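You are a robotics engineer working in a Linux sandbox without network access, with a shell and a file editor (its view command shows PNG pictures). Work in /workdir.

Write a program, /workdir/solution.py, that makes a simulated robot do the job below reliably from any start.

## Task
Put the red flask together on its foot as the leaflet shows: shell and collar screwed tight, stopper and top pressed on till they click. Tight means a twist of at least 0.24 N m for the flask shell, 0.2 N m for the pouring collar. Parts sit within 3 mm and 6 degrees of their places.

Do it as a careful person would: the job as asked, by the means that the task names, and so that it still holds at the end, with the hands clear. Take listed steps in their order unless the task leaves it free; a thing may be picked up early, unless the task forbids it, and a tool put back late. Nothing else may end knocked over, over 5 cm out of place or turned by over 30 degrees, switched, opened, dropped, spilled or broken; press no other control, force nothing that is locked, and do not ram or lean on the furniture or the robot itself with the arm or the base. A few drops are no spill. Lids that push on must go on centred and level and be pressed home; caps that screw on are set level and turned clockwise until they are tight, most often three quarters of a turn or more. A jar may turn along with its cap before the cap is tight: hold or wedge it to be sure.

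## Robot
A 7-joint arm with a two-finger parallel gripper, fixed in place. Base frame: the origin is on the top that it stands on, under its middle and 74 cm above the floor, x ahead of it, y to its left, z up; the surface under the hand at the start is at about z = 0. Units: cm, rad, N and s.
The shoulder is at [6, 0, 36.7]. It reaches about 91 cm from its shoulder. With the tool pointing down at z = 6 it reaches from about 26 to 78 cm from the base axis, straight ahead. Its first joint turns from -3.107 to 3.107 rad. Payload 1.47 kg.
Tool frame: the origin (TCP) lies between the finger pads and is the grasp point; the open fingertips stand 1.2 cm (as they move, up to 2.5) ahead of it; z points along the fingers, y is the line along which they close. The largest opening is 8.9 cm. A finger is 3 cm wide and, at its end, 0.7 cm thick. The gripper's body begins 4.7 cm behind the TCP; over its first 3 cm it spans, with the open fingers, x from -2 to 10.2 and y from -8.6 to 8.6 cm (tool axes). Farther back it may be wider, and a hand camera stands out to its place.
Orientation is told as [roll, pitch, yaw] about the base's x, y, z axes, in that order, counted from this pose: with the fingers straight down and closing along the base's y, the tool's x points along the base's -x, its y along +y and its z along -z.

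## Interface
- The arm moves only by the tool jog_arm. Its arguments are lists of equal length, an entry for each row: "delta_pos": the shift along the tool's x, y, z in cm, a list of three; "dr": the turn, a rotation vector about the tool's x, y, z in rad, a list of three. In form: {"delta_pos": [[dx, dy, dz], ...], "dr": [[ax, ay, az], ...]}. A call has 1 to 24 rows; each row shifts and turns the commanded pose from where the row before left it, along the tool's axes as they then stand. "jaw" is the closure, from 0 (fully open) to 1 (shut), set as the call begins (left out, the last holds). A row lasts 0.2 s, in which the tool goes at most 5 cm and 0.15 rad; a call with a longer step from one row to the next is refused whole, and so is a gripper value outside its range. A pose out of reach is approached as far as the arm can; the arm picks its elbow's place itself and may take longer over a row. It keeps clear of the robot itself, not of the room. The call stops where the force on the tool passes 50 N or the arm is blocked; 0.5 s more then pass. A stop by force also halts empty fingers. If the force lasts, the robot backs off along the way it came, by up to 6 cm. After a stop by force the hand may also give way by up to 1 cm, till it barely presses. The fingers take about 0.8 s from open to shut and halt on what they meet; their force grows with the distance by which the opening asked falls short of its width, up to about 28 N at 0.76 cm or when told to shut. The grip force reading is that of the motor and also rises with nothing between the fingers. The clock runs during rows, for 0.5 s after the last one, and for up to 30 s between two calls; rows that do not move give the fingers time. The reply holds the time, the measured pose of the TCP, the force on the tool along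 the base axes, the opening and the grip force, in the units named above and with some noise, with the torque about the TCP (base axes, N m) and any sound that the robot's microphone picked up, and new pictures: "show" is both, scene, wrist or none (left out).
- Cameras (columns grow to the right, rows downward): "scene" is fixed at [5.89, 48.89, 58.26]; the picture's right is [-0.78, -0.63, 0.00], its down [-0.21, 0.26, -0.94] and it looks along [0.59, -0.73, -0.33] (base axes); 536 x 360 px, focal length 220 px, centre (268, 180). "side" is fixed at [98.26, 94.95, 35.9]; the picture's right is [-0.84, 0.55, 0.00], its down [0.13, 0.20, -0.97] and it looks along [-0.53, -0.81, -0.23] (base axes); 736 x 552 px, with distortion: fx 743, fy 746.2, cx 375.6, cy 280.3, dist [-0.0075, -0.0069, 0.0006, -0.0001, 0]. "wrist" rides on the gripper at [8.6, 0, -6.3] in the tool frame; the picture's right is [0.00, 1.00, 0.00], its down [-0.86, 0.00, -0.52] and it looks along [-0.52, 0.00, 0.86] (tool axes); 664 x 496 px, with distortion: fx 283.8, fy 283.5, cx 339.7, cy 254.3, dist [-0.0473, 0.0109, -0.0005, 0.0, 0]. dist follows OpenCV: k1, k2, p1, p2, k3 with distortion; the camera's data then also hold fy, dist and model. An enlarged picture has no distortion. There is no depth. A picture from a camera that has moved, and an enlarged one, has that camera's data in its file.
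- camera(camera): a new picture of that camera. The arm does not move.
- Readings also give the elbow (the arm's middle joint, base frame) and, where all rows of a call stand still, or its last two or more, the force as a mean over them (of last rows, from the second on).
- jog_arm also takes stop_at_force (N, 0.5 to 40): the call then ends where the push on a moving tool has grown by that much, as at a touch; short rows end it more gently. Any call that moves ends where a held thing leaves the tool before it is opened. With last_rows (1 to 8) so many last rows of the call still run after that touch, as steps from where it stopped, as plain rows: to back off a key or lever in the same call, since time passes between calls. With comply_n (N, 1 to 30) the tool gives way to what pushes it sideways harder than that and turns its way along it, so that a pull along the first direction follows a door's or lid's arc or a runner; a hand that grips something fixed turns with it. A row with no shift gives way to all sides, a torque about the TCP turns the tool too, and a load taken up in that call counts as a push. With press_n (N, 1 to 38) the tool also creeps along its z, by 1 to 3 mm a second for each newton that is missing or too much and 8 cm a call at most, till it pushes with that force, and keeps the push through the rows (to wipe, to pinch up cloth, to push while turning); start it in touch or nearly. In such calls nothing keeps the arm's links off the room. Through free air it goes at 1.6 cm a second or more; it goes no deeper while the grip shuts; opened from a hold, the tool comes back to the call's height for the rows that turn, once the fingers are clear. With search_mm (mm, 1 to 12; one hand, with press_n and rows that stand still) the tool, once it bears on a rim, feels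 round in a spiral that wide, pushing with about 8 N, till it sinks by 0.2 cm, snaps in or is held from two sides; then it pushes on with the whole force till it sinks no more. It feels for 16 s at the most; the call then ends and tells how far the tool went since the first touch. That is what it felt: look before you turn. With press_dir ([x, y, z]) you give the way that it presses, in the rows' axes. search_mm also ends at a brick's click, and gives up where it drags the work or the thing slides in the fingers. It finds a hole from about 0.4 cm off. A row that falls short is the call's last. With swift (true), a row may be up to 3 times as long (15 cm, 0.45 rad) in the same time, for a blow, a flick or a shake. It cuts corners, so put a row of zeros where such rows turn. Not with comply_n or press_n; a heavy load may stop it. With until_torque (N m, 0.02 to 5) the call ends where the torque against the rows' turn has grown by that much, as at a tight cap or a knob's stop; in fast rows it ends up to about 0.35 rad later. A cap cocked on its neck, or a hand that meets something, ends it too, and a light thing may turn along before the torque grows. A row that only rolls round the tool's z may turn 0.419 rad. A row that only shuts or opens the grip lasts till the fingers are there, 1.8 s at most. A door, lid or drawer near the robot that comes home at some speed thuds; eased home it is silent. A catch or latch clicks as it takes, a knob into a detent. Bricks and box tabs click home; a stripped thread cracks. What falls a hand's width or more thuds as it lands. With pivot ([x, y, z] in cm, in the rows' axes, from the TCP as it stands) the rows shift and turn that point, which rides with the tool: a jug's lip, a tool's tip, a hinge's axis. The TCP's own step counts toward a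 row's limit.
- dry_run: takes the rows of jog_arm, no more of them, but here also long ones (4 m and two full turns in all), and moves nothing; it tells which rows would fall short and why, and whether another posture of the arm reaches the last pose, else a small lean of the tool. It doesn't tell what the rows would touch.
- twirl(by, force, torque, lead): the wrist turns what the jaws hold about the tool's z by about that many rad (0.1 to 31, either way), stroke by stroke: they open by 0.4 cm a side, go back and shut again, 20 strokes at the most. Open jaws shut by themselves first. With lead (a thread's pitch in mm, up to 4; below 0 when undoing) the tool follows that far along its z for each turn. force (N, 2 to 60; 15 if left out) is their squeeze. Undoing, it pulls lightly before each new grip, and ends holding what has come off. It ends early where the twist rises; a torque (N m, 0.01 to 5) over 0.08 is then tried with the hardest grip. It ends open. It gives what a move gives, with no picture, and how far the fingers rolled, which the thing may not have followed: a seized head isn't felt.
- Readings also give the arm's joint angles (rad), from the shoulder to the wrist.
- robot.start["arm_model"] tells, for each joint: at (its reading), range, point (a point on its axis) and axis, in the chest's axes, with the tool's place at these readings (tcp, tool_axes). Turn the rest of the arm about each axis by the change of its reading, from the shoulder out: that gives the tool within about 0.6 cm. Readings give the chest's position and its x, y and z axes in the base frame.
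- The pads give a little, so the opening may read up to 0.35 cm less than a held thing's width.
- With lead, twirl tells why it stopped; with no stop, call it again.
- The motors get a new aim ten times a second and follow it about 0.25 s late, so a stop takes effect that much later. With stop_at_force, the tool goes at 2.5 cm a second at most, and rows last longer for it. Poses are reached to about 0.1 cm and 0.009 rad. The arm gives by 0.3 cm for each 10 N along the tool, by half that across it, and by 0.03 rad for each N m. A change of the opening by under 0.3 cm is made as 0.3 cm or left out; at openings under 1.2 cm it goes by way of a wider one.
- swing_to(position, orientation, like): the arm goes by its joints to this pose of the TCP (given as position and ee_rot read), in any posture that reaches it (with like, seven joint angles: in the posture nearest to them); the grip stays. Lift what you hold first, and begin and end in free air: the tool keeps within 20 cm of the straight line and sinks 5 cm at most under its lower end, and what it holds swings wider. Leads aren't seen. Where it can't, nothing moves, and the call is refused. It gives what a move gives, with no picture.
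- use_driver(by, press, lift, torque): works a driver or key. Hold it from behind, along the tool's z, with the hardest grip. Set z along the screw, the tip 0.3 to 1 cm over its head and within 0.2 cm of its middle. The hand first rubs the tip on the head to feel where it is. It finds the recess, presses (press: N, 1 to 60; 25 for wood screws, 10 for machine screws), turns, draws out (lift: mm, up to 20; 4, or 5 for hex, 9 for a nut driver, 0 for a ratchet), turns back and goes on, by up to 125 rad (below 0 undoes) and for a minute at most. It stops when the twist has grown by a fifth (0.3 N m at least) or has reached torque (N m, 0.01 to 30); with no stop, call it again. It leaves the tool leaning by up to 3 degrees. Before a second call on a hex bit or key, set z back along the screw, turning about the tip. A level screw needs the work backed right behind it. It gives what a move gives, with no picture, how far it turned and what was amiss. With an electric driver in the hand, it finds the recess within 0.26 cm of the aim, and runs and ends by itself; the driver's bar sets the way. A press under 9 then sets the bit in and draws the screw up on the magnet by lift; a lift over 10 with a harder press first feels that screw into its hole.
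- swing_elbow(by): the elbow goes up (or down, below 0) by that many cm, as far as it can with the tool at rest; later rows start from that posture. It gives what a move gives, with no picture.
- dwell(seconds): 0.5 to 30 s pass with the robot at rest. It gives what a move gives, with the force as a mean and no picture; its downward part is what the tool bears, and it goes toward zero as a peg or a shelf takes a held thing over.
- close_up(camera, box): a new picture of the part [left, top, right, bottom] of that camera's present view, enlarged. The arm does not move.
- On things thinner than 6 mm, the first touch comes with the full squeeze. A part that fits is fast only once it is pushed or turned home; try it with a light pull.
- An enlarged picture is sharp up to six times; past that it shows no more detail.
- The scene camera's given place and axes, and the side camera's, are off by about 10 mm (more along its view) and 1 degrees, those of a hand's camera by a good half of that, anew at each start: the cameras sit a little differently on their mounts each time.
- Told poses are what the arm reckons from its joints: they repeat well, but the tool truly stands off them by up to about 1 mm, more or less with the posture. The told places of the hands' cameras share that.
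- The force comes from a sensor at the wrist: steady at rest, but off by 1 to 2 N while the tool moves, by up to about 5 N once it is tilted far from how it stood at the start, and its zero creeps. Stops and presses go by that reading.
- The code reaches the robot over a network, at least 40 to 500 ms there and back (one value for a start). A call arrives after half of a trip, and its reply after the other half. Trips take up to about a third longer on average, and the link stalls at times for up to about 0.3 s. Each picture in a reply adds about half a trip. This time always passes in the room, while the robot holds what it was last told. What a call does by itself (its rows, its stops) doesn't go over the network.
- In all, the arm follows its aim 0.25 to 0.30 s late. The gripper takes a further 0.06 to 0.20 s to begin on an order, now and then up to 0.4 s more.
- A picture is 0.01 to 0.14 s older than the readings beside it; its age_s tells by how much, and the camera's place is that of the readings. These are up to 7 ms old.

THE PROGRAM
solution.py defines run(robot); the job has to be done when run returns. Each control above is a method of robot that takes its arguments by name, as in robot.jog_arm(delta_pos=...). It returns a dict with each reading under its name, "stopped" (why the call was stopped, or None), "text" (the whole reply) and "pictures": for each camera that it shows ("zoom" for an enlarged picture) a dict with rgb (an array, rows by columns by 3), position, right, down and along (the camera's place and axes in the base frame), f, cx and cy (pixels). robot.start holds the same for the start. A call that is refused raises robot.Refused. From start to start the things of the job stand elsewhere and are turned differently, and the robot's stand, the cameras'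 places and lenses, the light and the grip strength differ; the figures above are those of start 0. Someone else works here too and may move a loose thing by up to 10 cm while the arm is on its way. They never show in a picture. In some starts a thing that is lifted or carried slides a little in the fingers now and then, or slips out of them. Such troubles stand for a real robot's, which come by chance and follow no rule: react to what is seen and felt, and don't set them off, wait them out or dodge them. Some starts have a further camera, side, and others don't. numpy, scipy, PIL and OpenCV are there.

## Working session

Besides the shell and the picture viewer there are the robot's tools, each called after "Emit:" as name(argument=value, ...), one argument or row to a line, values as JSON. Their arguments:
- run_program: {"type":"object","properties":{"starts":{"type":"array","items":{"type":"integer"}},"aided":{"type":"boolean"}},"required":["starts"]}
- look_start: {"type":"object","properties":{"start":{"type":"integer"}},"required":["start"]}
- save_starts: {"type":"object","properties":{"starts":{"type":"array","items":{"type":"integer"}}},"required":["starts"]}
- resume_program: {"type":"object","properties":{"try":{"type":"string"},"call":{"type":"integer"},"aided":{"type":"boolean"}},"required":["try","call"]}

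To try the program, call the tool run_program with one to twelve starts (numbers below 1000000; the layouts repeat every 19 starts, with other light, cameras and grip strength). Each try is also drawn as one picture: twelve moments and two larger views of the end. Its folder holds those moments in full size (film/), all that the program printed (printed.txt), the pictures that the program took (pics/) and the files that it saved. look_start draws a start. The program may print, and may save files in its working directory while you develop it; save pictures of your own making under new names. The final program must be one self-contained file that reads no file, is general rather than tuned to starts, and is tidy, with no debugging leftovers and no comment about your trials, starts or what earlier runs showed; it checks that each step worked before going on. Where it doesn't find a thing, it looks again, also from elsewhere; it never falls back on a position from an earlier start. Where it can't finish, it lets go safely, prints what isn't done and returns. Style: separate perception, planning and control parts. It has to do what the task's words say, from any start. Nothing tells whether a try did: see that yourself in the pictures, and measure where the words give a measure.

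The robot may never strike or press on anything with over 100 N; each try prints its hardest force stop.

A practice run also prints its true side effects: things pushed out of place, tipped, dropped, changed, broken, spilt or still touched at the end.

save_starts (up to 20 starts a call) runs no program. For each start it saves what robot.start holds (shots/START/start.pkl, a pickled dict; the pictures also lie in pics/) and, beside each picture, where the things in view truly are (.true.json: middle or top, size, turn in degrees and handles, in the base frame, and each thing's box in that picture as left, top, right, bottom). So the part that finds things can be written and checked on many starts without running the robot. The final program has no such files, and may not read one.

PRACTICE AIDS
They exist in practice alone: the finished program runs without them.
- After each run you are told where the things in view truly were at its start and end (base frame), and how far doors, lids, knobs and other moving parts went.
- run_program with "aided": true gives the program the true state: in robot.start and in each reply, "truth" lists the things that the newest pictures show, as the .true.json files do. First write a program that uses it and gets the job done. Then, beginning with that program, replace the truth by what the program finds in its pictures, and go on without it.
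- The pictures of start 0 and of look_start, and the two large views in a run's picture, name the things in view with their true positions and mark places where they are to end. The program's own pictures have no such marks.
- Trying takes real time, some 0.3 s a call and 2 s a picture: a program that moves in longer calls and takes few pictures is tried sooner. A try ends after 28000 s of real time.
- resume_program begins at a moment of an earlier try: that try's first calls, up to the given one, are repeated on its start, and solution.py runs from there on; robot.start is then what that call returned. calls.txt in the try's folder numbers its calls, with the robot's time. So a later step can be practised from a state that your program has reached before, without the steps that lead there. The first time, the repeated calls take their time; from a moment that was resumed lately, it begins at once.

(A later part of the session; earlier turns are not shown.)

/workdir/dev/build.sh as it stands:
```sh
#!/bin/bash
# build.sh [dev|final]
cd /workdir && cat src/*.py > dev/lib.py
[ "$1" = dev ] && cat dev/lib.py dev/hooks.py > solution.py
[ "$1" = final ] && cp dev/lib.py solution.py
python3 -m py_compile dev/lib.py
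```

```bash
cd /workdir && cat src/f_job.py
```

```text
class Scout:
    """Moves the camera about to find the board, the loose parts and what is on the flask."""

    def __init__(self, arm, eyes, bench):
        self.arm, self.eyes, self.bench = arm, eyes, bench

    def survey(self):
        """Find the foot, learn from it how the camera sits, find the parts and feel the height."""
        arm, bench, mount = self.arm, self.bench, self.eyes.mount
        arm.open_to(Arm.WIDEST)
        arm.untwist()
        self.find_foot()
        arm.hover(bench.middle + 20 * Z)
        sightings = self.sight_foot_all_round()
        foot = calibrate(mount, sightings, at_height(bench.middle, BOARD_THICKNESS))
        bench.flask[FOOT] = foot
        views = self.look_over()
        for shape in (SHELL, LINER, TOP, COLLAR, SEAL, CUSHION, STOPPER):
            if not self.find_loose(shape, views):
                self.locate(shape)
        arm.hover(foot.at(TRAVEL_HEIGHT - foot.base[2]))
        self.glance()
        self.locate_lost()
        arm.hover(foot.at(7))
        sightings += self.sight_foot(0.8)
        underside = self.feel_foot()
        bench.flask[FOOT] = calibrate(mount, sightings, at_height(foot.base, underside))
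        for shape, pose in bench.loose.items():
            bench.loose[shape] = pose.moved((underside - foot.base[2]) * Z)

    def find_foot(self):
        for lookout in LOOKOUTS:
            self.arm.move(lookout, tool_at(bearing(lookout) - 0.9))
            view = self.eyes.wide()
            for place in search([view], FOOT, Pose(at_height(lookout, BOARD_THICKNESS)), 33, 0.0, 3):
                fit = self.eyes.examine(FOOT, [place.pose], level_slides(1.0, 1.5))
                if fit.support > LIKELY:
                    self.bench.set_board(fit.pose, board_direction([view], fit.pose.base))
                    return
        raise Mishap('the foot was not found')

    def sight_foot(self, span):
        pose = self.bench.flask[FOOT]
        view = self.eyes.close_up(FOOT, pose, span)
        fit = fit_pose(view, FOOT, pose, level_slides(span, span))
        fit = fit_pose(view, FOOT, fit.pose, level_slides(0.4, 0.8))
        return [Sighting(view, fit.pose)] if fit.support > LIKELY else []

    def sight_foot_all_round(self):
        wrist, sightings = self.arm.joints[6], self.sight_foot(2.5)
        for _ in range(3):
            self.arm.roll(-np.pi / 2 if wrist > 0 else np.pi / 2)
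            sightings += self.sight_foot(2.5)
        self.arm.roll(wrist - self.arm.joints[6])
        if len(sightings) < 3:
            raise Mishap('the foot could not be measured')
        return sightings

    def feel_foot(self):
        """Touch the foot's floor with the fingertips. Returns the height of its underside."""
        arm = self.arm
        arm.open_to(0)
        touched = arm.feel(self.bench.middle + 1.2 * Z, force=2, stride=0.2)
        underside = arm.tcp[2] - finger_reach(arm.opening) - FOOT_FLOOR
        arm.rise(5)
        if not touched or abs(underside - self.bench.middle[2]) > 1.0:
            raise Mishap('the foot was not where it was seen')
        return underside

    # ---- loose parts

    def look_over(self, aside=0.0):
        """Wide views of the board from over both its halves and its middle."""
        arm, bench, views = self.arm, self.bench, []
        arm.open_to(Arm.WIDEST)
        for offset in (-14, 14, 0):
            arm.hover(bench.middle + offset * bench.along - 2 * bench.back + 30 * Z, aside)
            views.append(self.eyes.wide())
        return views

    def likely_places(self, shape, views, on_side):
        """The distinct poses at which the views suggest a loose part, best first."""
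        fits = [fit for pose in self.bench.resting_poses(shape, on_side)
                for fit in search(views, shape, pose, 36, 0.2, 12) if self.bench.may_lie(shape, fit.pose)]
        places = []
        for fit in sorted(fits, key=lambda fit: -fit.support):
            if len(places) < 5 and all(np.linalg.norm(fit.pose.base - place.base) > 3
                                       or angle_between(fit.pose.axis, place.axis) > 0.5 for place in places):
                places.append(fit.pose)
        return places

    def examine_loose(self, shape, pose, span):
        tilts = [(Z, 0.6 / max(shape.height, 3)), (np.cross(Z, pose.axis), 0.05)]
        return self.eyes.examine(shape, [pose], level_slides(span), tilts if abs(pose.axis[2]) < 0.9 else (),
                                 self.bench.others(shape))

    def examine_from_over(self, shape, pose):
        """The best fit near a pose; a part that fell is tried either way round."""
        middle = pose.at(shape.height / 2)
        with suppress(Mishap):
            self.arm.hover(at_height(middle, TRAVEL_HEIGHT))
        fit = self.examine_loose(shape, pose, 1.5)
        if shape in self.bench.fell and shape is not SEAL and fit.support > ABSENT:
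            middle = fit.pose.at(shape.height / 2)
            reversed_pose = self.bench.settled(shape, Pose(2 * middle - fit.pose.base, -fit.pose.axis))
            fit = max(fit, self.examine_loose(shape, reversed_pose, 0.8), key=lambda fit: fit.evidence)
        return fit

    def find_loose(self, shape, views, on_side=False):
        """Look closely at the likely places: from here, then from over each. Returns whether found."""
        bench, places, best = self.bench, self.likely_places(shape, views, on_side), Fit(None)
        for place in [] if shape in bench.fell else places:
            if best.support < SURE:
                best = best_of([best, self.examine_loose(shape, place, 2.5)])
        for place in places:
            if best.support < SURE:
                best = best_of([best, self.examine_from_over(shape, place)])
        if best.support < LIKELY:
            return False
        bench.note(shape, bench.loose, best.pose)
        if shape is SEAL and bench.peg is None:
            bench.peg = best.pose.base
        return True

    def locate(self, shape):
        """Look for a part on the board, on the flask and fallen over, and again from other sides."""
        for aside in (0.0, 0.0, -1.6, 3.1):
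            views = self.look_over(aside)
            if self.find_loose(shape, views) or self.find_on_flask(shape):
                return
            if shape in self.bench.fell and self.find_loose(shape, views, on_side=True):
                return
            self.bench.fell.add(shape)
        raise Stuck(f'the {shape.name} was not found')

    def locate_lost(self):
        while self.bench.lost:
            self.locate(self.bench.lost[0])

    def glance(self):
        """Check in one wide view that the loose parts in sight are still where they were."""
        view, in_hand = self.eyes.wide(), [(self.arm.held[0], self.arm.held_pose())] if self.arm.held else []
        for shape, pose in list(self.bench.loose.items()):
            others = self.bench.others(shape) + in_hand
            if (seems_gone(view, shape, pose, others)
                    and self.eyes.examine(shape, [pose], level_slides(0.8), (), others).support < ABSENT):
                self.bench.lose(shape)

    # ---- parts on the flask and in the hand

    def see_on_flask(self, shape, guesses):
        """Measure a part on the flask, where it may sit cocked. Returns whether it was seen."""
        tilt = 0.15 if shape.height < 5 else 0.03
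        cocked = [guess.moved(0, turn(1.8 * tilt * heading(angle)), guess.at(shape.height / 2))
                  for guess in guesses for angle in np.arange(6) * np.pi / 3]
        fit = self.eyes.examine(shape, guesses + cocked, level_slides(0.4, 0.6), [(X, tilt), (Y, tilt)],
                                self.bench.others(shape))
        if fit.support > LIKELY:
            self.bench.note(shape, self.bench.flask, fit.pose)
        return fit.support > LIKELY

    def find_on_flask(self, shape):
        bench, handling = self.bench, HANDLING[shape]
        if any(other not in bench.flask for other in list(HANDLING)[:list(HANDLING).index(shape)]):
            return False
        guesses = [bench.home(shape, height) for height in np.arange(handling.seat, handling.rest + 1, 0.8)]
        self.arm.hover(guesses[-1].at(shape.height + 4))
        return self.see_on_flask(shape, guesses)

    def check_seat(self, shape):
        """Look from just over the flask whether a part sits in its place."""
        home = self.bench.home(shape)
        self.arm.move(at_height(home.base, self.bench.flask_top + 3.8), stride=1.5)
        if not self.see_on_flask(shape, [home, self.bench.flask[shape]]):
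            raise Mishap('it is no longer seen on the flask')
        return self.bench.is_home(shape)

    def check_hold(self):
        """Measure how the part sits in the fingers, for it may have slid."""
        arm, shape, pose = self.arm, self.arm.held[0], self.arm.held_pose()
        x, y, z = arm.tool.T
        guesses = [pose.moved(slide * z, turn(tilt * y), arm.tcp + 1.5 * z)
                   for slide in (0, 0.8) for tilt in (0, -0.17, 0.17)]
        fit = self.eyes.examine(shape.squeezed(y, arm.opening) if shape in RUBBER else shape, guesses,
                                [(x, 0.7), (y, 0.15), (z, 0.9)], [(y, 0.1), (x, 0.02)],
                                self.bench.others(shape))
        if fit.support < LIKELY:
            raise Mishap('it is not seen in the fingers')
        arm.hold(shape, fit.pose)


class Carrier:
    """Takes parts, and sets them on the flask or down on the board."""

    def __init__(self, arm, scout, bench):
        self.arm, self.scout, self.bench = arm, scout, bench

    def remeasure(self, shape, span):
        bench = self.bench
        if shape in bench.flask:
            if self.scout.see_on_flask(shape, [bench.flask[shape]]):
                return bench.flask[shape]
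        else:
            fit = self.scout.examine_loose(shape, bench.loose[shape], span)
            if fit.support > LIKELY:
                bench.loose[shape] = fit.pose
                return fit.pose
        raise Mishap('it is no longer where it was')

    def straddle(self, shape, pose, grasp, standoff):
        """Bring the open fingers round a part, to the grasp for its pose. Returns that pose."""
        arm = self.arm
        tcp, tool = grasp(pose)
        before = tcp - standoff * tool[:, 2]
        arm.travel(at_height(before, max(before[2], TRAVEL_HEIGHT)), tool)
        self.scout.glance()
        if self.bench.lost:
            raise Mishap(f'the {self.bench.lost[0].name} has been moved')
        arm.move(before, tool)
        tcp, tool = grasp(self.remeasure(shape, 0.8))
        arm.move_exactly(tcp - standoff * tool[:, 2], tool)
        if arm.feel(arm.aim_tcp + ((tcp - arm.aim_tcp) @ tool[:, 2]) * tool[:, 2], force=4):
            if np.linalg.norm(arm.tcp - tcp) > 0.4:
                raise Mishap('the fingers met something')
        pose = self.remeasure(shape, 0.4)
        miss = at_height(grasp(pose)[0] - arm.tcp, 0)
        if np.linalg.norm(miss) > 0.06:
            arm.move(arm.aim_tcp + miss)
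        return pose

    def pinch_seal(self, ask):
        """Close on the soft ring so lightly and evenly that it stays free on its peg."""
        arm = self.arm
        arm.wait()
        unloaded = arm.force
        arm.open_to(ask)
        for _ in range(6):
            if abs(arm.opening - ask) < 0.05:
                break
            arm.open_to(ask + 0.6)
            arm.open_to(ask)
        for _ in range(6):
            arm.wait()
            sideways = (arm.force - unloaded) @ arm.tool[:, 1]
            if abs(sideways) < 0.15:
                break
            arm.push(0.05 * np.sign(sideways) * arm.tool[:, 1])

    def lift(self, shape, pose, width):
        """Close the fingers on a part of this width, raise it a little and check the hold."""
        arm, ask = self.arm, width - HANDLING[shape].give
        if shape is SEAL:
            self.pinch_seal(ask)
        else:
            arm.open_to(ask)
        if abs(arm.opening - width) > 1.0:
            raise Mishap('the fingers did not close on it')
        self.bench.note(shape)
        arm.hold(shape, pose)
        arm.follow([(arm.aim_tcp + 0.15 * k * Z, arm.aim_tool) for k in (1, 2, 3, 4, 5, 8, 12)], 1)
        self.scout.check_hold()
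        self.scout.glance()

    def pick(self, shape):
        """Take an upright part, from the board or from the flask."""
        bench, handling = self.bench, HANDLING[shape]
        pose, opening = {**bench.loose, **bench.flask}[shape], opening_for(handling.width)
        yaw = best_yaw(bench, lambda a: top_grasp(bench, shape, pose, a), opening, [shape], bench.yaw)
        if shape is SEAL and pose.tilt > 0.2:   # squeezed across its slope, it would clamp the neck
            slope = np.arctan2(pose.axis[1], pose.axis[0])
            yaw = bench.yaw + wrap(2 * (slope + np.pi / 2 - bench.yaw - 0.6)) / 2 + 0.6
        self.arm.open_to(opening)
        pose = self.straddle(shape, pose, lambda seen: top_grasp(bench, shape, seen, yaw),
                             shape.height - handling.tips + 2.2)
        self.lift(shape, pose, handling.width)

    def raise_up(self, shape):
        """Turn a fallen part towards upright, by as much as the hand can, and set it down."""
        bench, pose, opening = self.bench, self.bench.loose[shape], opening_for(2 * shape.radius)
        if pose.axis[2] < -0.9:
            yaw = best_yaw(bench, lambda a: leaning_grasp(bench, shape, pose, a), opening, [shape], bench.yaw)
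        else:
            yaw = np.arctan2(-pose.axis[1], -pose.axis[0])
        self.arm.open_to(opening)
        pose = self.straddle(shape, pose, lambda seen: leaning_grasp(bench, shape, seen, yaw),
                             shape.radius + 3.5)
        self.lift(shape, pose, 2 * shape.radius)
        tilt = self.arm.held_pose().tilt
        by = max(tilt - rest.tilt for rest in shape.rests() if tilt - rest.tilt < 1.95)
        self.put_down(min(LEAN_RANGE[0] + by, LEAN_RANGE[1]))

    def put_down(self, lean=None):
        """Rest the held part on a free spot of the board, and let go of it there."""
        arm, bench, (shape, pose) = self.arm, self.bench, self.arm.held
        if lean is None:
            lean = np.arcsin(arm.aim_tool[2, 0])
        tcp, tool = landing(bench, shape, pose, arm.opening + 1.5, lean)
        with suppress(Mishap):
            arm.travel(tcp + 2 * Z, tool)
        arm.feel(at_height(arm.aim_tcp, tcp[2] - 1.0), force=2.5, stride=0.25)
        if not arm.held:
            raise Mishap('it slipped out of the fingers')
        pose = arm.held_pose()
        arm.release()
        bench.note(shape, bench.loose, bench.settled(shape, pose))

    def carrying_pose(self, base, yaw):
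        """The TCP and the tool's axes that hold the part upright with its underside at base."""
        pose = self.arm.held[1]
        tool = turn(swing_between(tool_at(yaw) @ pose.axis, Z)) @ tool_at(yaw)
        return base - tool @ pose.base, tool

    def hold_over(self, place, yaw):
        """Bring the held part's underside to a place, upright."""
        goal = place
        for _ in range(3):
            self.arm.move(*self.carrying_pose(goal, yaw), stride=1.0)
            miss = at_height(place - self.arm.held_pose().base, 0)
            if np.linalg.norm(miss) < 0.08:
                break
            goal = goal + 0.6 * miss

    def lower(self, shape):
        """Lower the held part till it rests. Returns whether it went in far enough."""
        arm, handling, floor = self.arm, HANDLING[shape], self.bench.middle[2]
        lowest = {CUSHION: 0.3, SEAL: 14.3}.get(shape, handling.seat - 0.5)
        arm.feel(arm.aim_tcp + (floor + lowest - arm.held_pose().base[2]) * Z,
                 force=2 if shape is SEAL else 3, stride=0.5 if shape is SHELL else 0.25)
        if shape is not CUSHION and arm.held_pose().base[2] > floor + handling.rest:
            self.scout.check_hold()
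        return shape is CUSHION or arm.held_pose().base[2] < floor + handling.rest

    def set_on(self, shape):
        """Carry the held part to the flask, lower it till it rests there, and let go.

        Where it catches, it is raised a little and tried again, turned a little and slightly aside.
        """
        arm, bench = self.arm, self.bench
        rest = bench.home(shape, HANDLING[shape].rest).base
        yaw = best_yaw(bench, lambda a: self.carrying_pose(rest, a), arm.opening + 1.2, bench.flask, bench.yaw)
        arm.travel(*self.carrying_pose(at_height(rest, bench.flask_top + 1.4), yaw))
        self.scout.check_hold()
        height = bench.flask_top + 0.4
        for attempt in range(14):
            aside = 0.02 * max(attempt - 3, 0) * heading(2.4 * attempt)
            self.hold_over(at_height(rest + aside, height), yaw)
            if self.lower(shape):
                break
            height, yaw = arm.held_pose().base[2] + 0.35, yaw + 0.07
            arm.rise(0.35)
        else:
            raise Mishap('it does not go into its place')
        pose = bench.home(shape) if shape is CUSHION else arm.held_pose()
        arm.release(0.9 if shape in RUBBER else 1.5)
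        arm.move(at_height(arm.aim_tcp, pose.at(shape.height + 3.8)[2]), tool_at(yaw), stride=1.5)
        if not self.scout.see_on_flask(shape, [pose]):
            raise Mishap('it is not seen on the flask')


class Fastener:
    """Presses and screws parts home that rest on the flask. The hand starts and ends over it."""

    def __init__(self, arm, bench):
        self.arm, self.bench, self.clicked = arm, bench, set()

    def fasten(self, shape, again):
        """Returns whether the part's own sign was met: its twist, or its click."""
        arm = self.arm
        if again and shape not in SCREWED:
            arm.roll(np.pi / 2 if arm.joints[6] < 0 else -np.pi / 2)
        if shape is CUSHION:
            self.seat_cushion()
        elif shape is SEAL:
            self.press(self.bench.home(SEAL).at(SEAL.height), 3.8, 36 if again else 26)
        elif shape in SCREWED:
            return self.screw(shape)
        elif shape in LATCHED:
            if self.press(self.bench.flask[shape].at(shape.height), 0.8 * shape.radius - 0.3, 42):
                self.clicked.add(shape)
            arm.open_to(7.0)
            return shape in self.clicked
        return True

    def press(self, top, opening, limit):
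        """Press straight down with the fingertips, till a click or a force. Returns whether it clicked."""
        arm = self.arm
        arm.open_to(opening)
        arm.move_exactly(at_height(top, arm.aim_tcp[2]), tool_at(arm.yaw))
        arm.wait()
        unloaded, clicks = arm.force, arm.clicks
        if not arm.feel(at_height(arm.aim_tcp, top[2] + finger_reach(opening) - 1.0), force=2, stride=0.3):
            raise Mishap('the fingers found nothing to press')
        touch = arm.aim_tcp
        for _ in range(30):
            load = arm.force - unloaded
            if arm.clicks > clicks or load[2] > limit:
                break
            arm.push(at_height(0.7 * (top - arm.tcp) + 0.012 * load, -0.2))
        arm.move(at_height(touch, arm.tcp[2] + 0.1), stride=0.4)
        arm.rise(1.5, stride=0.5)
        return arm.clicks > clicks

    def seat_cushion(self):
        """Press the cushion down by its floor, drawing it to the middle of the foot."""
        arm, middle = self.arm, self.bench.middle
        floor = self.bench.flask[CUSHION].at(CUSHION_FLOOR)
        arm.open_to(0)
        arm.move_exactly(at_height(floor, arm.aim_tcp[2]), tool_at(arm.yaw))
        arm.feel(at_height(arm.aim_tcp, floor[2] + finger_reach(0) - 0.6), force=2, stride=0.25)
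        if level_gap(floor, middle) > 0.15:
            arm.feel(at_height(middle + 0.3 * (middle - floor), arm.aim_tcp[2] - 0.1), force=6, stride=0.1)
            arm.feel(arm.aim_tcp - 0.8 * Z, force=3, stride=0.2)
        arm.rise(2.5, stride=1.0)
        arm.open_to(6.0)

    def grip_thread(self, shape, wrist):
        """Take a screwed part from above, with the last joint at this angle. Returns the TCP."""
        arm, bench = self.arm, self.bench
        arm.open_to(HANDLING[shape].width + 1.6)
        arm.roll(wrist - arm.joints[6])
        pose = bench.home(shape, bench.flask[shape].base[2] - bench.middle[2])
        tcp, tool = top_grasp(bench, shape, pose, arm.yaw)
        arm.move_exactly(at_height(tcp, arm.aim_tcp[2]), tool)
        arm.feel(at_height(arm.aim_tcp, tcp[2] + 0.1))
        arm.open_to(0)
        return tcp

    def leave_thread(self, shape):
        arm = self.arm
        arm.open_to(HANDLING[shape].width + 1.6)
        arm.rise(shape.height - HANDLING[shape].tips + 1.5)
        arm.roll(wrist_angle(arm.tcp, arm.roomy_tool(arm.tcp)) - arm.joints[6])

    def screw(self, shape):
        """Start the thread under a light push, run it down, then turn on till the twist is felt."""
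        arm, twist = self.arm, TWIST[shape]
        tcp = self.grip_thread(shape, -2.6)
        arm.roll(5.2, 0.3, press_n=4, until_torque=0.15)
        for _ in range(3):
            if arm.twirl(20, twist):
                break
        arm.move_exactly(at_height(tcp, arm.aim_tcp[2]), tool_at(arm.yaw))
        if arm.joints[6] > 1.5:
            arm.roll(-2.0)
        arm.wait()
        unloaded = arm.twist
        arm.open_to(0)
        for _ in range(40):
            if arm.twist - unloaded >= twist:
                break
            arm.push(0 * Z, 0.02 if arm.twist - unloaded < 0.04 else 0.006)
        tight = arm.twist - unloaded >= twist
        self.leave_thread(shape)
        return tight

    def unscrew(self, shape):
        self.grip_thread(shape, 0.0)
        self.arm.twirl(-25, 0.8)
        self.leave_thread(shape)


class Job:
    """The leaflet's steps in their order, each checked before the next."""
    STEPS = 60

    def __init__(self, robot):
        self.bench = Bench()
        self.arm = Arm(robot, self.bench)
        self.scout = Scout(self.arm, Eyes(robot, self.arm), self.bench)
        self.carrier = Carrier(self.arm, self.scout, self.bench)
        self.fastener = Fastener(self.arm, self.bench)
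        self.to_do, self.fastenings = list(HANDLING), Counter()

    def prepare(self):
        for _ in range(3):
            try:
                return self.scout.survey()
            except Mishap as mishap:
                print(f'Survey: {mishap}; looking again.')
        raise Stuck('the work place could not be made out')

    def advance(self, shape):
        """Do the one thing that a part needs next."""
        arm, bench = self.arm, self.bench
        if arm.twisted and shape not in bench.flask:
            arm.untwist()
        if bench.lost:
            self.scout.locate_lost()
        elif shape in bench.loose and bench.loose[shape].tilt > FALLEN:
            self.carrier.raise_up(shape)
        elif shape in bench.loose or not bench.is_set_on(shape):
            self.carrier.pick(shape)
            self.carrier.set_on(shape)
        else:
            self.finish(shape)

    def finish(self, shape):
        """Fasten a part and check it. If that fails twice running, set the part on afresh."""
        arm, bench = self.arm, self.bench
        over = at_height(bench.home(shape).base, bench.flask_top + 3.8)
        if np.linalg.norm(arm.tcp - over) > 2:
            arm.hover(over)
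        again = self.fastenings[shape] % 2 == 1
        self.fastenings[shape] += 1
        fastened = self.fastener.fasten(shape, again)
        seated = self.scout.check_seat(shape)
        if seated and fastened:
            self.to_do.remove(shape)
        elif self.fastenings[shape] >= 6:
            raise Stuck(f'the {shape.name} does not go home')
        elif again and not seated and shape is not SEAL and shape not in self.fastener.clicked:
            if shape in SCREWED:
                self.fastener.unscrew(shape)
                self.scout.find_on_flask(shape)
            self.carrier.pick(shape)
            self.carrier.set_on(shape)

    def let_go(self):
        """Put down what is held, free the fingers and raise the hand."""
        arm = self.arm
        with suppress(Mishap):
            if arm.held:
                self.carrier.put_down()
        with suppress(Mishap):
            arm.release()
            arm.move(at_height(arm.aim_tcp, max(arm.aim_tcp[2] + 4, TRAVEL_HEIGHT)), stride=2.0)

    def assemble(self):
        self.prepare()
        for _ in range(self.STEPS):
            shape = self.to_do[0]
            try:
                self.advance(shape)
            except Mishap as mishap:
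                print(f'The {shape.name}: {mishap}; looking again.')
                self.let_go()
                self.bench.lose(shape)
            if not self.to_do:
                return
        raise Stuck('too many tries')


def run(robot):
    job = Job(robot)
    try:
        job.assemble()
        print('The flask is assembled.')
    except Stuck as reason:
        print(f'Not done: {", ".join(shape.name for shape in job.to_do)} ({reason}).')
    job.let_go()
```

```bash
cd /workdir && cat src/c_perception.py && cat dev/hooks.py && cat dev/res.py && cat /tmp/e3.py; cat /tmp/st16.txt | cut -c1-600
```

```text
# ======================================================================================
# Perception
# ======================================================================================

SURE, LIKELY, ABSENT = 0.53, 0.41, 0.3   # how well a picture's edges support a part's pose


def finger_reach(opening):
    """How far the fingertips stand ahead of the TCP."""
    return float(np.interp(opening, [0, 2, 3.4, 4.6, 5.3, 6, 7.4, 8.9],
                           [2.41, 2.52, 2.46, 2.35, 2.24, 2.12, 1.76, 1.22]))


class Mount:
    """How the wrist camera sits off its told place: a shift and a turn, in the tool's axes."""

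    def __init__(self):
        self.error = np.zeros(6)


class View:
    """A wrist picture, without distortion, and the hand that took it."""

    def __init__(self, picture, tcp, tool, opening, mount):
        self.tcp, self.tool, self.opening, self.mount = tcp, tool, opening, mount
        self.told_eye = np.array(picture['position'], float)
        self.told_axes = np.array([picture['right'], picture['down'], picture['along']], float).T
        self.focal = np.array([picture['f'], picture.get('fy', picture['f'])], float)
        self.centre = np.array([picture['cx'], picture['cy']], float) - 0.5
        self.rgb = np.ascontiguousarray(picture['rgb'], np.uint8)
        if picture.get('dist') is not None:
            lens = np.diag([*self.focal, 1.0])
            lens[:2, 2] = self.centre
            self.rgb = cv2.undistort(self.rgb, lens, np.array(picture['dist'], float))
        self.size = np.array(self.rgb.shape[1::-1])
        self.tones = np.log(self.rgb.astype(np.float32) + 40)

    def camera(self, error=None):
        """The camera's place and axes."""
        error = self.mount.error if error is None else error
        return self.told_eye + self.tool @ error[:3], turn(self.tool @ error[3:]) @ self.told_axes

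    @property
    def eye(self):
        return self.camera()[0]

    def project(self, points, error=None):
        eye, axes = self.camera(error)
        local = (points - eye) @ axes
        return self.centre + self.focal * local[..., :2] / np.maximum(local[..., 2:], 0.1)

    def scale(self, point):
        """Pixels to the cm at a point."""
        eye, axes = self.camera()
        return self.focal[0] / max((point - eye) @ axes[:, 2], 1.0)

    def behind_fingers(self, points):
        eye, points = (self.eye - self.tcp) @ self.tool, (points - self.tcp) @ self.tool
        rays = points - eye + 1e-9
        half, tip = self.opening / 2, finger_reach(self.opening)
        hidden = np.zeros(len(points), bool)
        for box in ([[-1.6, half - 0.03, -8], [1.6, half + 1.0, tip + 0.15]],
                    [[-1.9, half + 0.3, -8], [1.9, half + 4.0, tip - 3.2]],
                    [[-3.1, 0, -8], [3.1, 3.6, -4.6]]):
            for side in (1, -1):
                hits = (np.array(box)[:, None] * [1, side, 1] - eye) / rays
                enter, leave = hits.min(0).max(1), hits.max(0).min(1)
                hidden |= (enter < leave) & (enter < 1.02)
        return hidden

    def shows(self, points, others=()):
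        """Which points lie in the picture, covered neither by the fingers nor by the others."""
        pixels = self.project(points)
        shown = ((pixels > 3) & (pixels < self.size - 4)).all(1) & ~self.behind_fingers(points)
        for shape, pose in others:
            shown[shown] = ~shape.hides(pose, points[shown], self.eye)
        return shown

    def normals(self, points, ways):
        along = unit(self.project(points + 0.01 * ways) - self.project(points))
        return along[:, ::-1] * [1, -1]

    def contrast(self, pixels, normals, reach, length):
        """Edge strength at each whole pixel within reach of the pixels, along their normals."""
        across = np.arange(-reach - 4, reach + 5)[None, :, None, None] * normals[:, None, None]
        along = np.linspace(-length / 2, length / 2, 9)[:, None] * (normals[:, ::-1] * [1, -1])[:, None, None]
        grid = (pixels[:, None, None] + across + along).astype(np.float32)
        strips = cv2.remap(self.tones, grid.reshape(len(pixels), -1, 2), None, cv2.INTER_LINEAR,
                           borderMode=cv2.BORDER_REPLICATE).reshape(*grid.shape[:3], 3)
        slope = ndimage.gaussian_filter1d(strips, 1.0, axis=1, order=1)[:, 4:-4]
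        mean = np.linalg.norm(slope.mean(2), axis=-1)
        scatter = np.linalg.norm(slope.std(2), axis=-1)
        return mean, mean / (mean + 0.006 + 0.7 * scatter)

    @cached_property
    def votes(self):
        """For each of 12 edge directions, a map of how well the picture has such an edge."""
        smooth = cv2.GaussianBlur(self.tones, (0, 0), 0.9)
        dx, dy = (cv2.Sobel(smooth, cv2.CV_32F, *order) / 8 for order in ((1, 0), (0, 1)))
        xx, xy, yy = (cv2.GaussianBlur((a * b).sum(2), (0, 0), 0.8)
                      for a, b in ((dx, dx), (dx, dy), (dy, dy)))
        strength = np.sqrt(np.hypot(xx - yy, 2 * xy))
        direction = np.arctan2(2 * xy, xx - yy)
        crest = np.minimum(1, 1.15 * strength / (cv2.dilate(strength, np.ones((5, 5))) + 1e-6))
        strength = crest * strength ** 2 / (strength ** 2 + 0.015 ** 2)
        maps = [strength * np.exp(4 * (np.cos(direction - k * np.pi / 6) - 1)) for k in range(12)]
        return (np.array(maps) - np.mean(maps, 0)) * self.open_sight

    @cached_property
    def open_sight(self):
        """Mask of the pixels that show the room and not the fingers."""
        eye, axes = self.camera()
        u, v = np.meshgrid(*[np.arange(2, size, 4) for size in self.size])
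        rays = np.stack([*((np.stack([u, v], -1) - self.centre) / self.focal).T, np.ones(u.T.shape)]).T
        mask = ~self.behind_fingers(eye + 50 * rays.reshape(-1, 3) @ axes.T).reshape(u.shape)
        mask = cv2.resize(mask.astype(np.float32), tuple(self.size), interpolation=cv2.INTER_NEAREST)
        return cv2.erode(mask, np.ones((5, 5)), borderType=cv2.BORDER_CONSTANT, borderValue=0)


class EdgeProbe:
    """The picture's edges across a part's expected edges."""

    def __init__(self, view, shape, pose, reach, others=(), spacing=0.2):
        self.view = view
        points, ways = shape.edges(pose, view.eye, spacing)
        shown = view.shows(points, others)
        self.points, self.share = points[shown], shown.mean()
        self.scale = view.scale(pose.at(shape.height * 0.7))
        self.reach = int(reach * self.scale) + 3
        self.pixels = view.project(self.points)
        self.normals = view.normals(self.points, ways[shown])
        if len(self.points):
            self.strength, self.clarity = view.contrast(self.pixels, self.normals, self.reach,
                                                        max(6, 0.2 * self.scale))

    def offsets(self, points, error=None):
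        """How far the expected edges move across themselves if their points move to these."""
        return np.einsum('ni,ni->n', self.view.project(points, error) - self.pixels, self.normals)

    def crests(self):
        """Offset and clarity of the edges across each expected one; clarity is 0 elsewhere."""
        before, here, after = self.strength[:, :-2], self.strength[:, 1:-1], self.strength[:, 2:]
        fraction = (after - before) / (2 * np.maximum(2 * here - before - after, 1e-9))
        clarity = self.clarity[:, 1:-1] * ((here > before) & (here >= after))
        return np.arange(1 - self.reach, self.reach) + np.clip(fraction, -0.5, 0.5), clarity ** 2

    def match(self, expected, tolerance):
        """Offset of the best edge near each expected offset, and its weight; tolerance in cm."""
        offset, clarity = self.crests()
        width = np.hypot(tolerance * self.scale, 0.7)
        merit = clarity * np.exp(-0.5 * ((offset - np.reshape(expected, (-1, 1))) / width) ** 2)
        best = np.arange(len(merit)), merit.argmax(1)
        return offset[best], merit[best]

    def merit(self, expected, tolerance):
        """Summed edge evidence for each column of expected offsets."""
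        _, clarity = self.crests()
        width = np.hypot(tolerance * self.scale, 0.7)
        taps = np.arange(-int(3 * width), int(3 * width) + 1)
        spread = np.exp(ndimage.grey_dilation(np.log(clarity + 1e-4), mode='constant', cval=-9,
                                              structure=-0.5 * (taps[None] / width) ** 2))
        index = np.clip(np.round(expected).astype(int) + self.reach - 1, 0, spread.shape[1] - 1)
        return np.take_along_axis(spread, index, 1).sum(0)


@dataclass
class Fit:
    """A pose, and the share of the part's expected edges that the picture bears out there."""
    pose: Pose
    support: float = 0.0
    edge_points: int = 1

    @property
    def evidence(self):
        """Of two well supported poses, the one that explains more edges has more of this."""
        return (self.support - LIKELY) * self.edge_points


def best_of(fits):
    return max(fits, key=lambda fit: fit.support)


def level_slides(span, depth=0.15):
    return [(X, span), (Y, span), (Z, depth)]


class Fitter:
    """Moves a part's model onto its edges in a view.

    slides and tilts are (direction, span) pairs: the ways in which the part may lie off the
    guessed pose, and by how much. Tilts are about the part's middle.
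    """

    def __init__(self, view, shape, guess, slides, tilts, others):
        self.view, self.shape, self.guess, self.others = view, shape, guess, others
        self.motions = np.array([[*way, 0, 0, 0] for way, _ in slides]
                                + [[0, 0, 0, *way] for way, _ in tilts])
        self.spans = np.array([span for _, span in (*slides, *tilts)], float)
        self.levers = np.array([1] * len(slides) + [max(shape.height / 2, shape.radius)] * len(tilts))

    def posed(self, amounts):
        motion = amounts @ self.motions
        return self.guess.moved(motion[:3], turn(motion[3:]), self.guess.at(self.shape.height / 2))

    def probe(self, amounts, reach, spacing):
        """The edges round a pose, and how each motion shifts the expected ones."""
        pose = self.posed(amounts)
        probe = EdgeProbe(self.view, self.shape, pose, reach, self.others, spacing)
        arms = probe.points - pose.at(self.shape.height / 2)
        return probe, 100 * np.array([probe.offsets(probe.points + 0.01 * (m[:3] + np.cross(m[3:], arms)))
                                      for m in self.motions]).T

    def starts(self, count):
        """The guess and the best distinct nodes of a grid over the spans, each with its doubt."""
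        here, reaches, pitch = np.zeros(len(self.spans)), self.spans * self.levers, 0.05
        probe, slopes = self.probe(here, np.linalg.norm(reaches) + 0.1, 0.35)
        if len(probe.points) < 10:
            return
        yield here, 0.08
        while np.prod(2 * np.floor(reaches / pitch) + 1) > 20000:
            pitch *= 1.15
        grid = np.array(np.meshgrid(*[np.arange(-n, n + 1) for n in np.floor(reaches / pitch)]))
        grid = grid.reshape(len(here), -1) * pitch / self.levers[:, None]
        expected = slopes @ grid
        merit = probe.merit(expected, 0.6 * pitch)
        for _ in range(count):
            best = merit.argmax()
            yield grid[:, best], pitch
            merit[np.abs(expected - expected[:, [best]]).mean(0) < 0.8 * pitch * probe.scale] = 0

    def refine(self, amounts, doubt):
        for tolerances in ((doubt, doubt, 0.6 * doubt), (0.04, 0.03, 0.02, 0.02)):
            probe, slopes = self.probe(amounts, 3 * tolerances[0], 0.18)
            if len(probe.points) < 10:
                return Fit(self.guess)
            step, stiffness = np.zeros(len(amounts)), np.diag(0.01 / self.spans ** 2)
            for tolerance in tolerances:
                offset, weight = probe.match(slopes @ step, tolerance)
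                weighted = slopes.T * weight / (probe.scale ** 2 + 400)
                step = np.linalg.solve(stiffness + weighted @ slopes, weighted @ offset - stiffness @ amounts)
            amounts = amounts + step
        support = probe.match(slopes @ step, 0.025)[1].mean() * min(1.0, 3 * probe.share)
        return Fit(self.posed(amounts), float(support), len(probe.points))


def fit_pose(view, shape, guess, slides, tilts=(), others=()):
    fitter = Fitter(view, shape, guess, slides, tilts, others)
    return best_of([Fit(guess)] + [fitter.refine(*start) for start in fitter.starts(4)])


def seems_gone(view, shape, pose, others):
    """Whether the view shows a part's place well, but not the part."""
    probe = EdgeProbe(view, shape, pose, 0.1, others)
    return (probe.share > 0.7
            and fit_pose(view, shape, pose, level_slides(0.6), others=others).support < LIKELY)


class Sighting:
    """The foot's edges as one view shows them."""

    def __init__(self, view, pose):
        self.probe = EdgeProbe(view, FOOT, pose, 0.1)
        self.points = self.probe.points - pose.base
        self.offset, weight = self.probe.match(0, 0.03)
        self.weight = np.sqrt(weight / weight.sum()) / self.probe.scale

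    def misfit(self, base, error):
        return self.weight * (self.probe.offsets(base + self.points, error) - self.offset)


def calibrate(mount, sightings, base):
    """Work out how the camera sits from sightings of the foot.

    base is roughly where the foot stands, and exactly how high. Returns the foot's pose.
    """
    def misfits(unknowns):
        return [sighting.misfit(base + [*unknowns[6:], 0], unknowns[:6]) for sighting in sightings]

    doubt = np.array([0.6, 0.6, 0.6, 0.01, 0.01, 0.01, 5, 5])
    unknowns = least_squares(lambda u: np.concatenate([*misfits(u), 0.01 * u / doubt]),
                             np.zeros(8), x_scale=doubt).x
    mount.error = unknowns[:6]
    return Pose(base + [*unknowns[6:], 0])


def direction_bins(normals):
    return np.round(np.arctan2(normals[..., 1], normals[..., 0]) * 12 / np.pi).astype(int) % 12


def sweep(view, shape, pose, shifts):
    """Edge score of a part, and the share of it in sight, at each level shift from a pose."""
    eye, axes = view.camera()
    local = (pose.at(shape.height / 2) - eye) @ axes
    if local[2] < 5 or (np.abs(local[:2]) - 9 > local[2] * view.size / 2 / view.focal).any():
        return np.zeros((2, len(shifts)))
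    points, ways = shape.edges(pose, eye, 0.35 + 0.1 * shape.radius)
    count = len(points)
    bins = direction_bins(view.normals(points, ways))
    x, y, z = np.float32((points - eye) @ axes).T[:, :, None] + np.float32(shifts @ axes).T[:, None]
    z = np.maximum(z, 1)
    u = np.clip(x / z * view.focal[0] + (view.centre[0] + 0.5), 0, view.size[0] - 1).astype(int)
    v = np.clip(y / z * view.focal[1] + (view.centre[1] + 0.5), 0, view.size[1] - 1).astype(int)
    seen = view.open_sight[v, u].sum(0)
    return np.array([view.votes[bins[:, None], v, u].sum(0) / np.maximum(seen, 0.6 * count),
                     seen / count])


def search(views, shape, pose, span, slack, count):
    """The best places for a part within span of a pose, level with it, as a list of fits.

    slack is how far the views may disagree about a place.
    """
    cell, side = 0.2, 30
    tiles = int(np.ceil(2 * span / (cell * side)))
    ticks = (np.arange(side) - (side - 1) / 2) * cell
    shifts = np.array([(x, y, 0) for x in ticks for y in ticks])
    middles = (np.arange(tiles) - (tiles - 1) / 2) * cell * side
    total, weight = np.zeros((2, tiles * side, tiles * side))
    for view in views:
        score, share = np.block([[sweep(view, shape, pose.moved([x, y, 0]), shifts)
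                                  .reshape(2, side, side) for y in middles] for x in middles])
        score = ndimage.maximum_filter(score, 2 * int(slack / cell) + 1)
        total += ndimage.uniform_filter(score, 2 * int(slack / cell / 2) + 1) * share
        weight += share
    total /= weight + 0.15 * (len(views) - 1) + 1e-3
    fits = []
    for _ in range(count):
        i, j = np.unravel_index(total.argmax(), total.shape)
        shift = (np.array([i, j]) - (tiles * side - 1) / 2) * cell
        fits.append(Fit(pose.moved([*shift, 0]), float(total[i, j])))
        total[max(i - 12, 0):i + 13, max(j - 12, 0):j + 13] = -1
    return fits


def board_direction(views, middle):
    """The level direction across the board, away from the robot, from its long edges."""
    def score(angle):
        back, along = heading(angle), heading(angle + np.pi / 2)
        total = 0
        for side in (-1, 1):
            across = side * BOARD_HALF_WIDTH + np.arange(-2, 2, 0.15)
            points = middle + across[:, None, None] * back + np.arange(-30, 31)[:, None] * along
            for view in views:
                normals = view.normals(points.reshape(-1, 3), along).reshape(*points.shape[:2], 2)
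                u, v = np.clip(view.project(points) + 0.5, 0, view.size - 1).astype(int).T
                total += view.votes[direction_bins(normals).T, v, u].sum(0).max()
        return total

    back = heading(max(np.radians(np.arange(180)), key=score))
    return back if back @ middle > 0 else -back


class Eyes:
    """Takes wrist pictures and measures parts in them."""

    def __init__(self, robot, arm):
        self.robot, self.arm, self.mount = robot, arm, Mount()
        first = self._view(robot.start['pictures']['wrist'])
        self.offset = first.tool.T @ (first.told_eye - first.tcp)
        self.axes = first.tool.T @ first.told_axes
        self.focal, self.centre, self.size = first.focal, first.centre, first.size

    def _view(self, picture):
        return View(picture, self.arm.tcp, self.arm.tool, self.arm.opening, self.mount)

    def wide(self):
        return self._view(self.robot.camera(camera='wrist')['pictures']['wrist'])

    def close_up(self, shape, pose, margin):
        """An enlarged view of a part's place, or a wide one if that lies outside the picture."""
        points = (shape.hull(pose, margin) - self.arm.tcp) @ self.arm.tool
        local = (points - self.offset - self.mount.error[:3]) @ turn(self.mount.error[3:]) @ self.axes
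        pixels = self.centre + self.focal * local[:, :2] / np.maximum(local[:, 2:], 1)
        low, high = (np.clip(edge, 0, self.size - 1) for edge in (pixels.min(0), pixels.max(0)))
        if (high - low).min() < 30:
            return self.wide()
        half = np.maximum((high - low) / 2, self.size / 12)
        middle = np.clip((low + high) / 2, half, self.size - 1 - half)
        box = [int(edge) for edge in (*(middle - half), *(middle + half))]
        return self._view(self.robot.close_up(camera='wrist', box=box)['pictures']['zoom'])

    def examine(self, shape, guesses, slides, tilts=(), others=()):
        """The best fit in a close-up. Later guesses are tried only while none is sure."""
        view = self.close_up(shape, guesses[0], max(span for _, span in slides) + 0.4)
        best = Fit(guesses[0])
        for guess in guesses:
            if best.support < SURE:
                best = best_of([best, fit_pose(view, shape, guess, slides, tilts, others)])
        return best


# ---------------------------------------------------------------- dev hooks (not in the final file)
import time as _time, pickle as _pickle, traceback as _tb
_TRUE={'foot':'flask foot','cushion':'rubber cushion','liner':'glass liner','seal':'neck seal','shell':'flask shell','collar':'pouring collar','stopper':'flask stopper','top':'flask top'}
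class _Spy:
    def __init__(s,robot):
        s.r=robot; s.start=robot.start; s.Refused=robot.Refused; s.n=0; s.f=open('log.txt','w'); s.truth={}; s.clock=0; s.job=None; s.states={}
    def log(s,*a): print(*a,file=s.f,flush=True)
    def __getattr__(s,name):
        fn=getattr(s.r,name)
        def call(**kw):
            if s.job and s.job.bench.flask:
                b=s.job.bench; P=lambda d:{k.name:(v.base.tolist(),v.axis.tolist()) for k,v in d.items()}; h=s.job.arm.held
                s.states[s.n]=dict(flask=P(b.flask),loose=P(b.loose),lost=[x.name for x in b.lost],fell=[x.name for x in b.fell],peg=None if b.peg is None else b.peg.tolist(),back=b.back.tolist(),mount=s.job.scout.eyes.mount.error.tolist(),to_do=[x.name for x in s.job.to_do],held=P({h[0]:h[1]}) if h else {})
            s.n+=1
            try: r=fn(**kw)
            except s.Refused as e: s.log(s.n,name,'REFUSED',e,str(kw)[:300]); raise
            for t in r.get('truth',[]):
                old=s.truth.get(t['name']); s.truth[t['name']]=t
                cur=_TRUE[s.job.to_do[0].name] if s.job and s.job.to_do else ''
                if old and t['name']!=cur and np.linalg.norm(np.subtract(old['centre'],t['centre']))>0.5: s.log('   TRUEMOVE',t['name'],old['centre'],t['centre'],t.get('tilt'),'during',cur)
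            k={a:b for a,b in kw.items() if a not in('delta_pos','dr','camera')}
            if 'delta_pos' in kw: k['n']=len(kw['delta_pos'])
            k=' '.join(f'{a}={np.round(b,2).tolist() if not isinstance(b,str) else b}' for a,b in k.items())
            if 'position' in r and 'ee_rot' in r:
                s.clock=r['clock']
                extra=[l[:110] for l in r['text'].split('\n') if l.split(':')[0] not in('clock','position','ee_rot','ft_force','wrist_torque','width','gripper_force','joint angles','elbow','chest position','chest axes',"joints allow a turn about the tool's z of",'truth','mean force')]
                extra=['TOUCH' if 'changed by as much' in l else l for l in extra]
                s.log(f"{s.n} {name[:5]} {k} t={r['clock']} p={r['position']} e={r['ee_rot']} F={r['ft_force']} Tz={r['wrist_torque'][2]} w={r['width']} g={r['gripper_force']} j7={r['joint angles'][6]}".replace(', ',','),*extra)
            elif name=='dry_run': s.log(s.n,name,r['text'][:200].replace('\n',' | '))
            return r
        return call
_run=run
def run(robot):
    global fit_pose,search,seems_gone
    spy=_Spy(robot); fit0=fit_pose; search0=search; gone0=seems_gone; fits=[]; t0=_time.process_time(); quiet=[]
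    def fit_pose(v,shape,pose,slides,tilts=(),others=()):
        f=fit0(v,shape,pose,slides,tilts,others)
        t=spy.truth.get(_TRUE.get(shape.name)); mid=f.pose.at(shape.height/2)
        err='' if not t else 'err %s tilt %s'%(np.round(mid-t['centre'],2).tolist(),t['tilt'])
        if quiet:
            spy.log(f'   GLANCE@{spy.n} {shape.name} {f.support:.2f} scale {v.scale(mid):.1f} {err}'); return f
        spy.log(f'   FIT@{spy.n} {shape.name} {f.support:.2f} ev {f.evidence:.0f} base {np.round(f.pose.base,2).tolist()} axis {np.round(f.pose.axis,3).tolist()} moved {np.round(v.tool.T@(f.pose.base-pose.base),2).tolist()} {err}')
        if f.support<0.53 or not t or np.linalg.norm(mid-t['centre'])>0.3 or f.pose.tilt>0.1:
            im=v.rgb.copy(); P,_=shape.edges(f.pose,v.eye,0.3); P=P[v.shows(P,others)]
            for u in v.project(P): cv2.circle(im,(int(u[0]*16),int(u[1]*16)),20,(0,255,0) if f.support>0.5 else (255,0,255),-1,cv2.LINE_AA,4)
            cv2.putText(im,f'{spy.n} {shape.name} {f.support:.2f}',(5,30),0,1,(0,0,255),2)
            cv2.imwrite(f'fit_{spy.n:03d}_{len(fits):03d}.jpg',im[...,::-1],[1,80])
        fits.append(dict(n=spy.n,shape=shape.name,support=f.support,guess=(pose.base,pose.axis),pose=(f.pose.base,f.pose.axis),slides=slides,tilts=tilts,others=[(a.name,b.base,b.axis) for a,b in others],tcp=v.tcp,tool=v.tool,w=v.opening,error=v.mount.error.copy(),eye=v.told_eye,focal=v.focal,centre=v.centre,truth=t))
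        return f
    def seems_gone(*a):
        quiet.append(1)
        try: return gone0(*a)
        finally: quiet.pop()
    def wrap_(fn,name):
        def w(self,*a,**k):
            if isinstance(self,Job): spy.job=self
            spy.log('==',name,*[getattr(x,'name','') for x in a],f'(call {spy.n})')
            try: r=fn(self,*a,**k)
            except (Mishap,Stuck) as e: spy.log('!!',name,repr(e)); raise
            if name=='survey': spy.log('   MOUNT',np.round(self.eyes.mount.error,3),'foot',self.bench.middle,'back',self.bench.back)
            if name in('check_seat','fasten'): spy.log('   ->',name,r)
            if name=='likely_places': spy.log('   PLACES',[(*np.round(p.base,1).tolist(),*np.round(p.axis,1).tolist()) for p in r])
            return r
        return w
    for cls in (Job,Scout,Carrier,Fastener):
        for name in ('prepare','survey','pick','set_on','fasten','check_seat','locate','likely_places','find_on_flask','raise_up','put_down','let_go','unscrew'):
            if hasattr(cls,name): setattr(cls,name,wrap_(getattr(cls,name),name))
    if '_trouble' in globals(): _trouble(spy)
    try: _run(spy)
    finally: _pickle.dump(spy.states,open('states.pkl','wb')); _pickle.dump(fits,open('fits.pkl','wb')); spy.log('cpu',_time.process_time()-t0)
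# res.py run call [expfile] : solution.py = lib + hooks, restored to the job's state at that call; expfile may define experiment(job,robot)
import sys,glob,pickle,subprocess
subprocess.run(['/workdir/dev/build.sh','dev'])
if sys.argv[1].endswith('.txt'): st=eval(open(sys.argv[1]).read())
else: st=pickle.load(open(sorted(glob.glob('/workdir/runs/'+sys.argv[1]+'*'))[-1]+'/states.pkl','rb'))[int(sys.argv[2])]
exp=open(sys.argv[3]).read() if len(sys.argv)>3 else ''
open('/workdir/solution.py','a').write('''
_ST=%r
def T(robot,*names):
    for t in robot.camera(camera='wrist')['truth']:
        if any(n in t['name'] for n in names): print('   ',t['name'],t['centre'],t['foot_top_z'],t['tilt'],t['yaw'])
def S(a,tag=''): print(tag,np.round(a.tcp,2),np.round(a.force,1),a.twist,a.opening)
def experiment(job,robot): job.assemble(); print('assembled')
%s
def _run(robot):
    robot.start={**robot.r.dwell(seconds=0.5),'pictures':robot.r.camera(camera='wrist')['pictures']}
    job=Job(robot); robot.job=job; b=job.bench; N={s.name:s for s in (FOOT,*HANDLING)}
    P=lambda d:{N[k]:Pose(np.array(v[0]),np.array(v[1])) for k,v in d.items()}
    b.set_board(None,np.array(_ST['back'])); b.flask=P(_ST['flask']); b.loose=P(_ST['loose']); b.lost=[N[x] for x in _ST['lost']]; b.fell={N[x] for x in _ST['fell']}
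    b.peg=None if _ST['peg'] is None else np.array(_ST['peg']); job.scout.eyes.mount.error=np.array(_ST['mount']); job.to_do=[N[x] for x in _ST['to_do']]
    for item in P(_ST['held']).items(): job.arm.held=item
    job.prepare=lambda:None
    try: experiment(job,robot)
    except Stuck as e: print('STUCK',e)
'''%(st,exp))
def experiment(job,robot):
    try:
        job.carrier.pick(SEAL); T(robot,'seal','liner')
        job.carrier.set_on(SEAL); T(robot,'seal','liner')
        job.finish(SEAL); T(robot,'seal','liner')
    except Mishap as e: print(e)
{'flask': {'foot': ([49.04039621712876, 11.873551178419591, 2.49], [0.0, 0.0, 1.0]), 'cushion': ([49.09734186205118, 11.930200327422298, 2.9605580723744276], [-0.0022762802811883845, 0.002112556337629756, 0.9999951778152744]), 'liner': ([49.17026000113127, 11.940431366734174, 3.505018157586894], [0.0019526526034132844, 0.0002803520248868639, 0.9999980542733832]), 'seal': ([49.202031876742126, 11.940329294762769, 16.51904488687114], [0.31975331267944934, -0.19864317783738317, 0.9264441197013363])}, 'loose': {'shell': ([36.345497395176075, -8.570615176204816, 2.6388306410806903], [0.0, 0.0, 1.0]
```

```bash
cd /workdir && ls runs | tail -30; cat dev/sum.py; cat dev/V.sh dev/L.sh dev/sub.py dev/exp.sh
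```

```text
025_start41
025_start42
025_start43
025_start44
025_start45
025_start46
025_start47
025_start48
025_start49
026_start43
027_start38
028_start42
029_start14
029_start38
029_start43
029_start48
030_start100
030_start101
030_start102
030_start103
030_start104
030_start105
030_start106
030_start107
030_start108
030_start16
030_start46
030_start49
031_start16
032_start16
# sum.py runprefix : one line per run
import sys,glob,re
for d in sorted(glob.glob('/workdir/runs/'+sys.argv[1]+'*')):
    try: L=open(d+'/log.txt').read().split('\n')
    except FileNotFoundError: continue
    pecks={}; cur=None
    for l in L:
        if l.startswith('== set_on'): cur=l.split()[2]
        elif l.startswith('== ') and not l.startswith('== set_on'): cur=None
        elif cur and 'stop_at_force' in l: pecks[cur]=pecks.get(cur,0)+1
    fast=[l.split()[2] for l in L if l.startswith('== fasten')]
    maxF=max([abs(float(x)) for l in L for m in re.findall(r'F=\[([^\]]*)\]',l) for x in m.split(',')]+[0])
    tz=[float(m) for l in L for m in re.findall(r'Tz=([-0-9.]+)',l)]
    print(d.split('/')[-1],'pecks',{k:v for k,v in pecks.items() if v>(2 if k=='shell' else 1)},'refasten',[f for i,f in enumerate(fast) if f in fast[:i]],'raise',sum(l.startswith('== raise_up') for l in L),'Fmax',maxF,'Tmax',max(tz+[0]),L[-2][:9],[l.strip()[:90] for l in L if 'TRUEMOVE' in l])
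#!/bin/bash
# V.sh run from to [width] : compact log between two patterns
d=$(ls -d /workdir/runs/$1* | tail -1); awk -v p="$2" -v q="$3" '$0~p{f=1} f&&$0~q&&n>0{exit} f{n++;print}' $d/log.txt | grep -v GLANCE | sed 's/jog_a //; s/stop_at_force/saf/; s/ Tz=-\?0.0[012]\? / /; s/, /,/g; s/ t=[0-9.]*//; s/ j7=[-0-9.]*//; s/; the commanded.*//' | awk '{k=$1; if(k~/^FIT/ && k==last && $3<0.41) next; last=k; print}' | cut -c1-${4:-150}
#!/bin/bash
# L.sh run from-pattern [lines]
d=$(ls -d /workdir/runs/$1* | tail -1); awk -v p="$2" '$0~p{f=1} f' $d/log.txt | head -${3:-60} | sed 's/jog_a //; s/stop_at_force/saf/; s/ Tz=-\?0.0[01]\? / /; s/, /,/g; s/ t=[0-9.]*//' | cut -c1-${4:-190}
def sub(f,a,b):
    f='/workdir/src/'+f if '/' not in f else f
    s=open(f).read(); assert s.count(a)==1,(f,a,s.count(a)); open(f,'w').write(s.replace(a,b))
#!/bin/bash
# exp.sh file : solution.py = lib + experiment
cd /workdir; cat src/*.py > dev/lib.py; cat dev/lib.py - $1 > solution.py <<'P'

def T(robot,*names):
    for t in robot.camera(camera='wrist')['truth']:
        if any(n in t['name'] for n in names): print('   ',t['name'],t['centre'],t['foot_top_z'],t['tilt'],t['yaw'])
def S(a,tag=''): print(tag,np.round(a.tcp,2),np.round(a.force,1),np.round(a.torque,2),a.opening,a.squeeze)
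P
```

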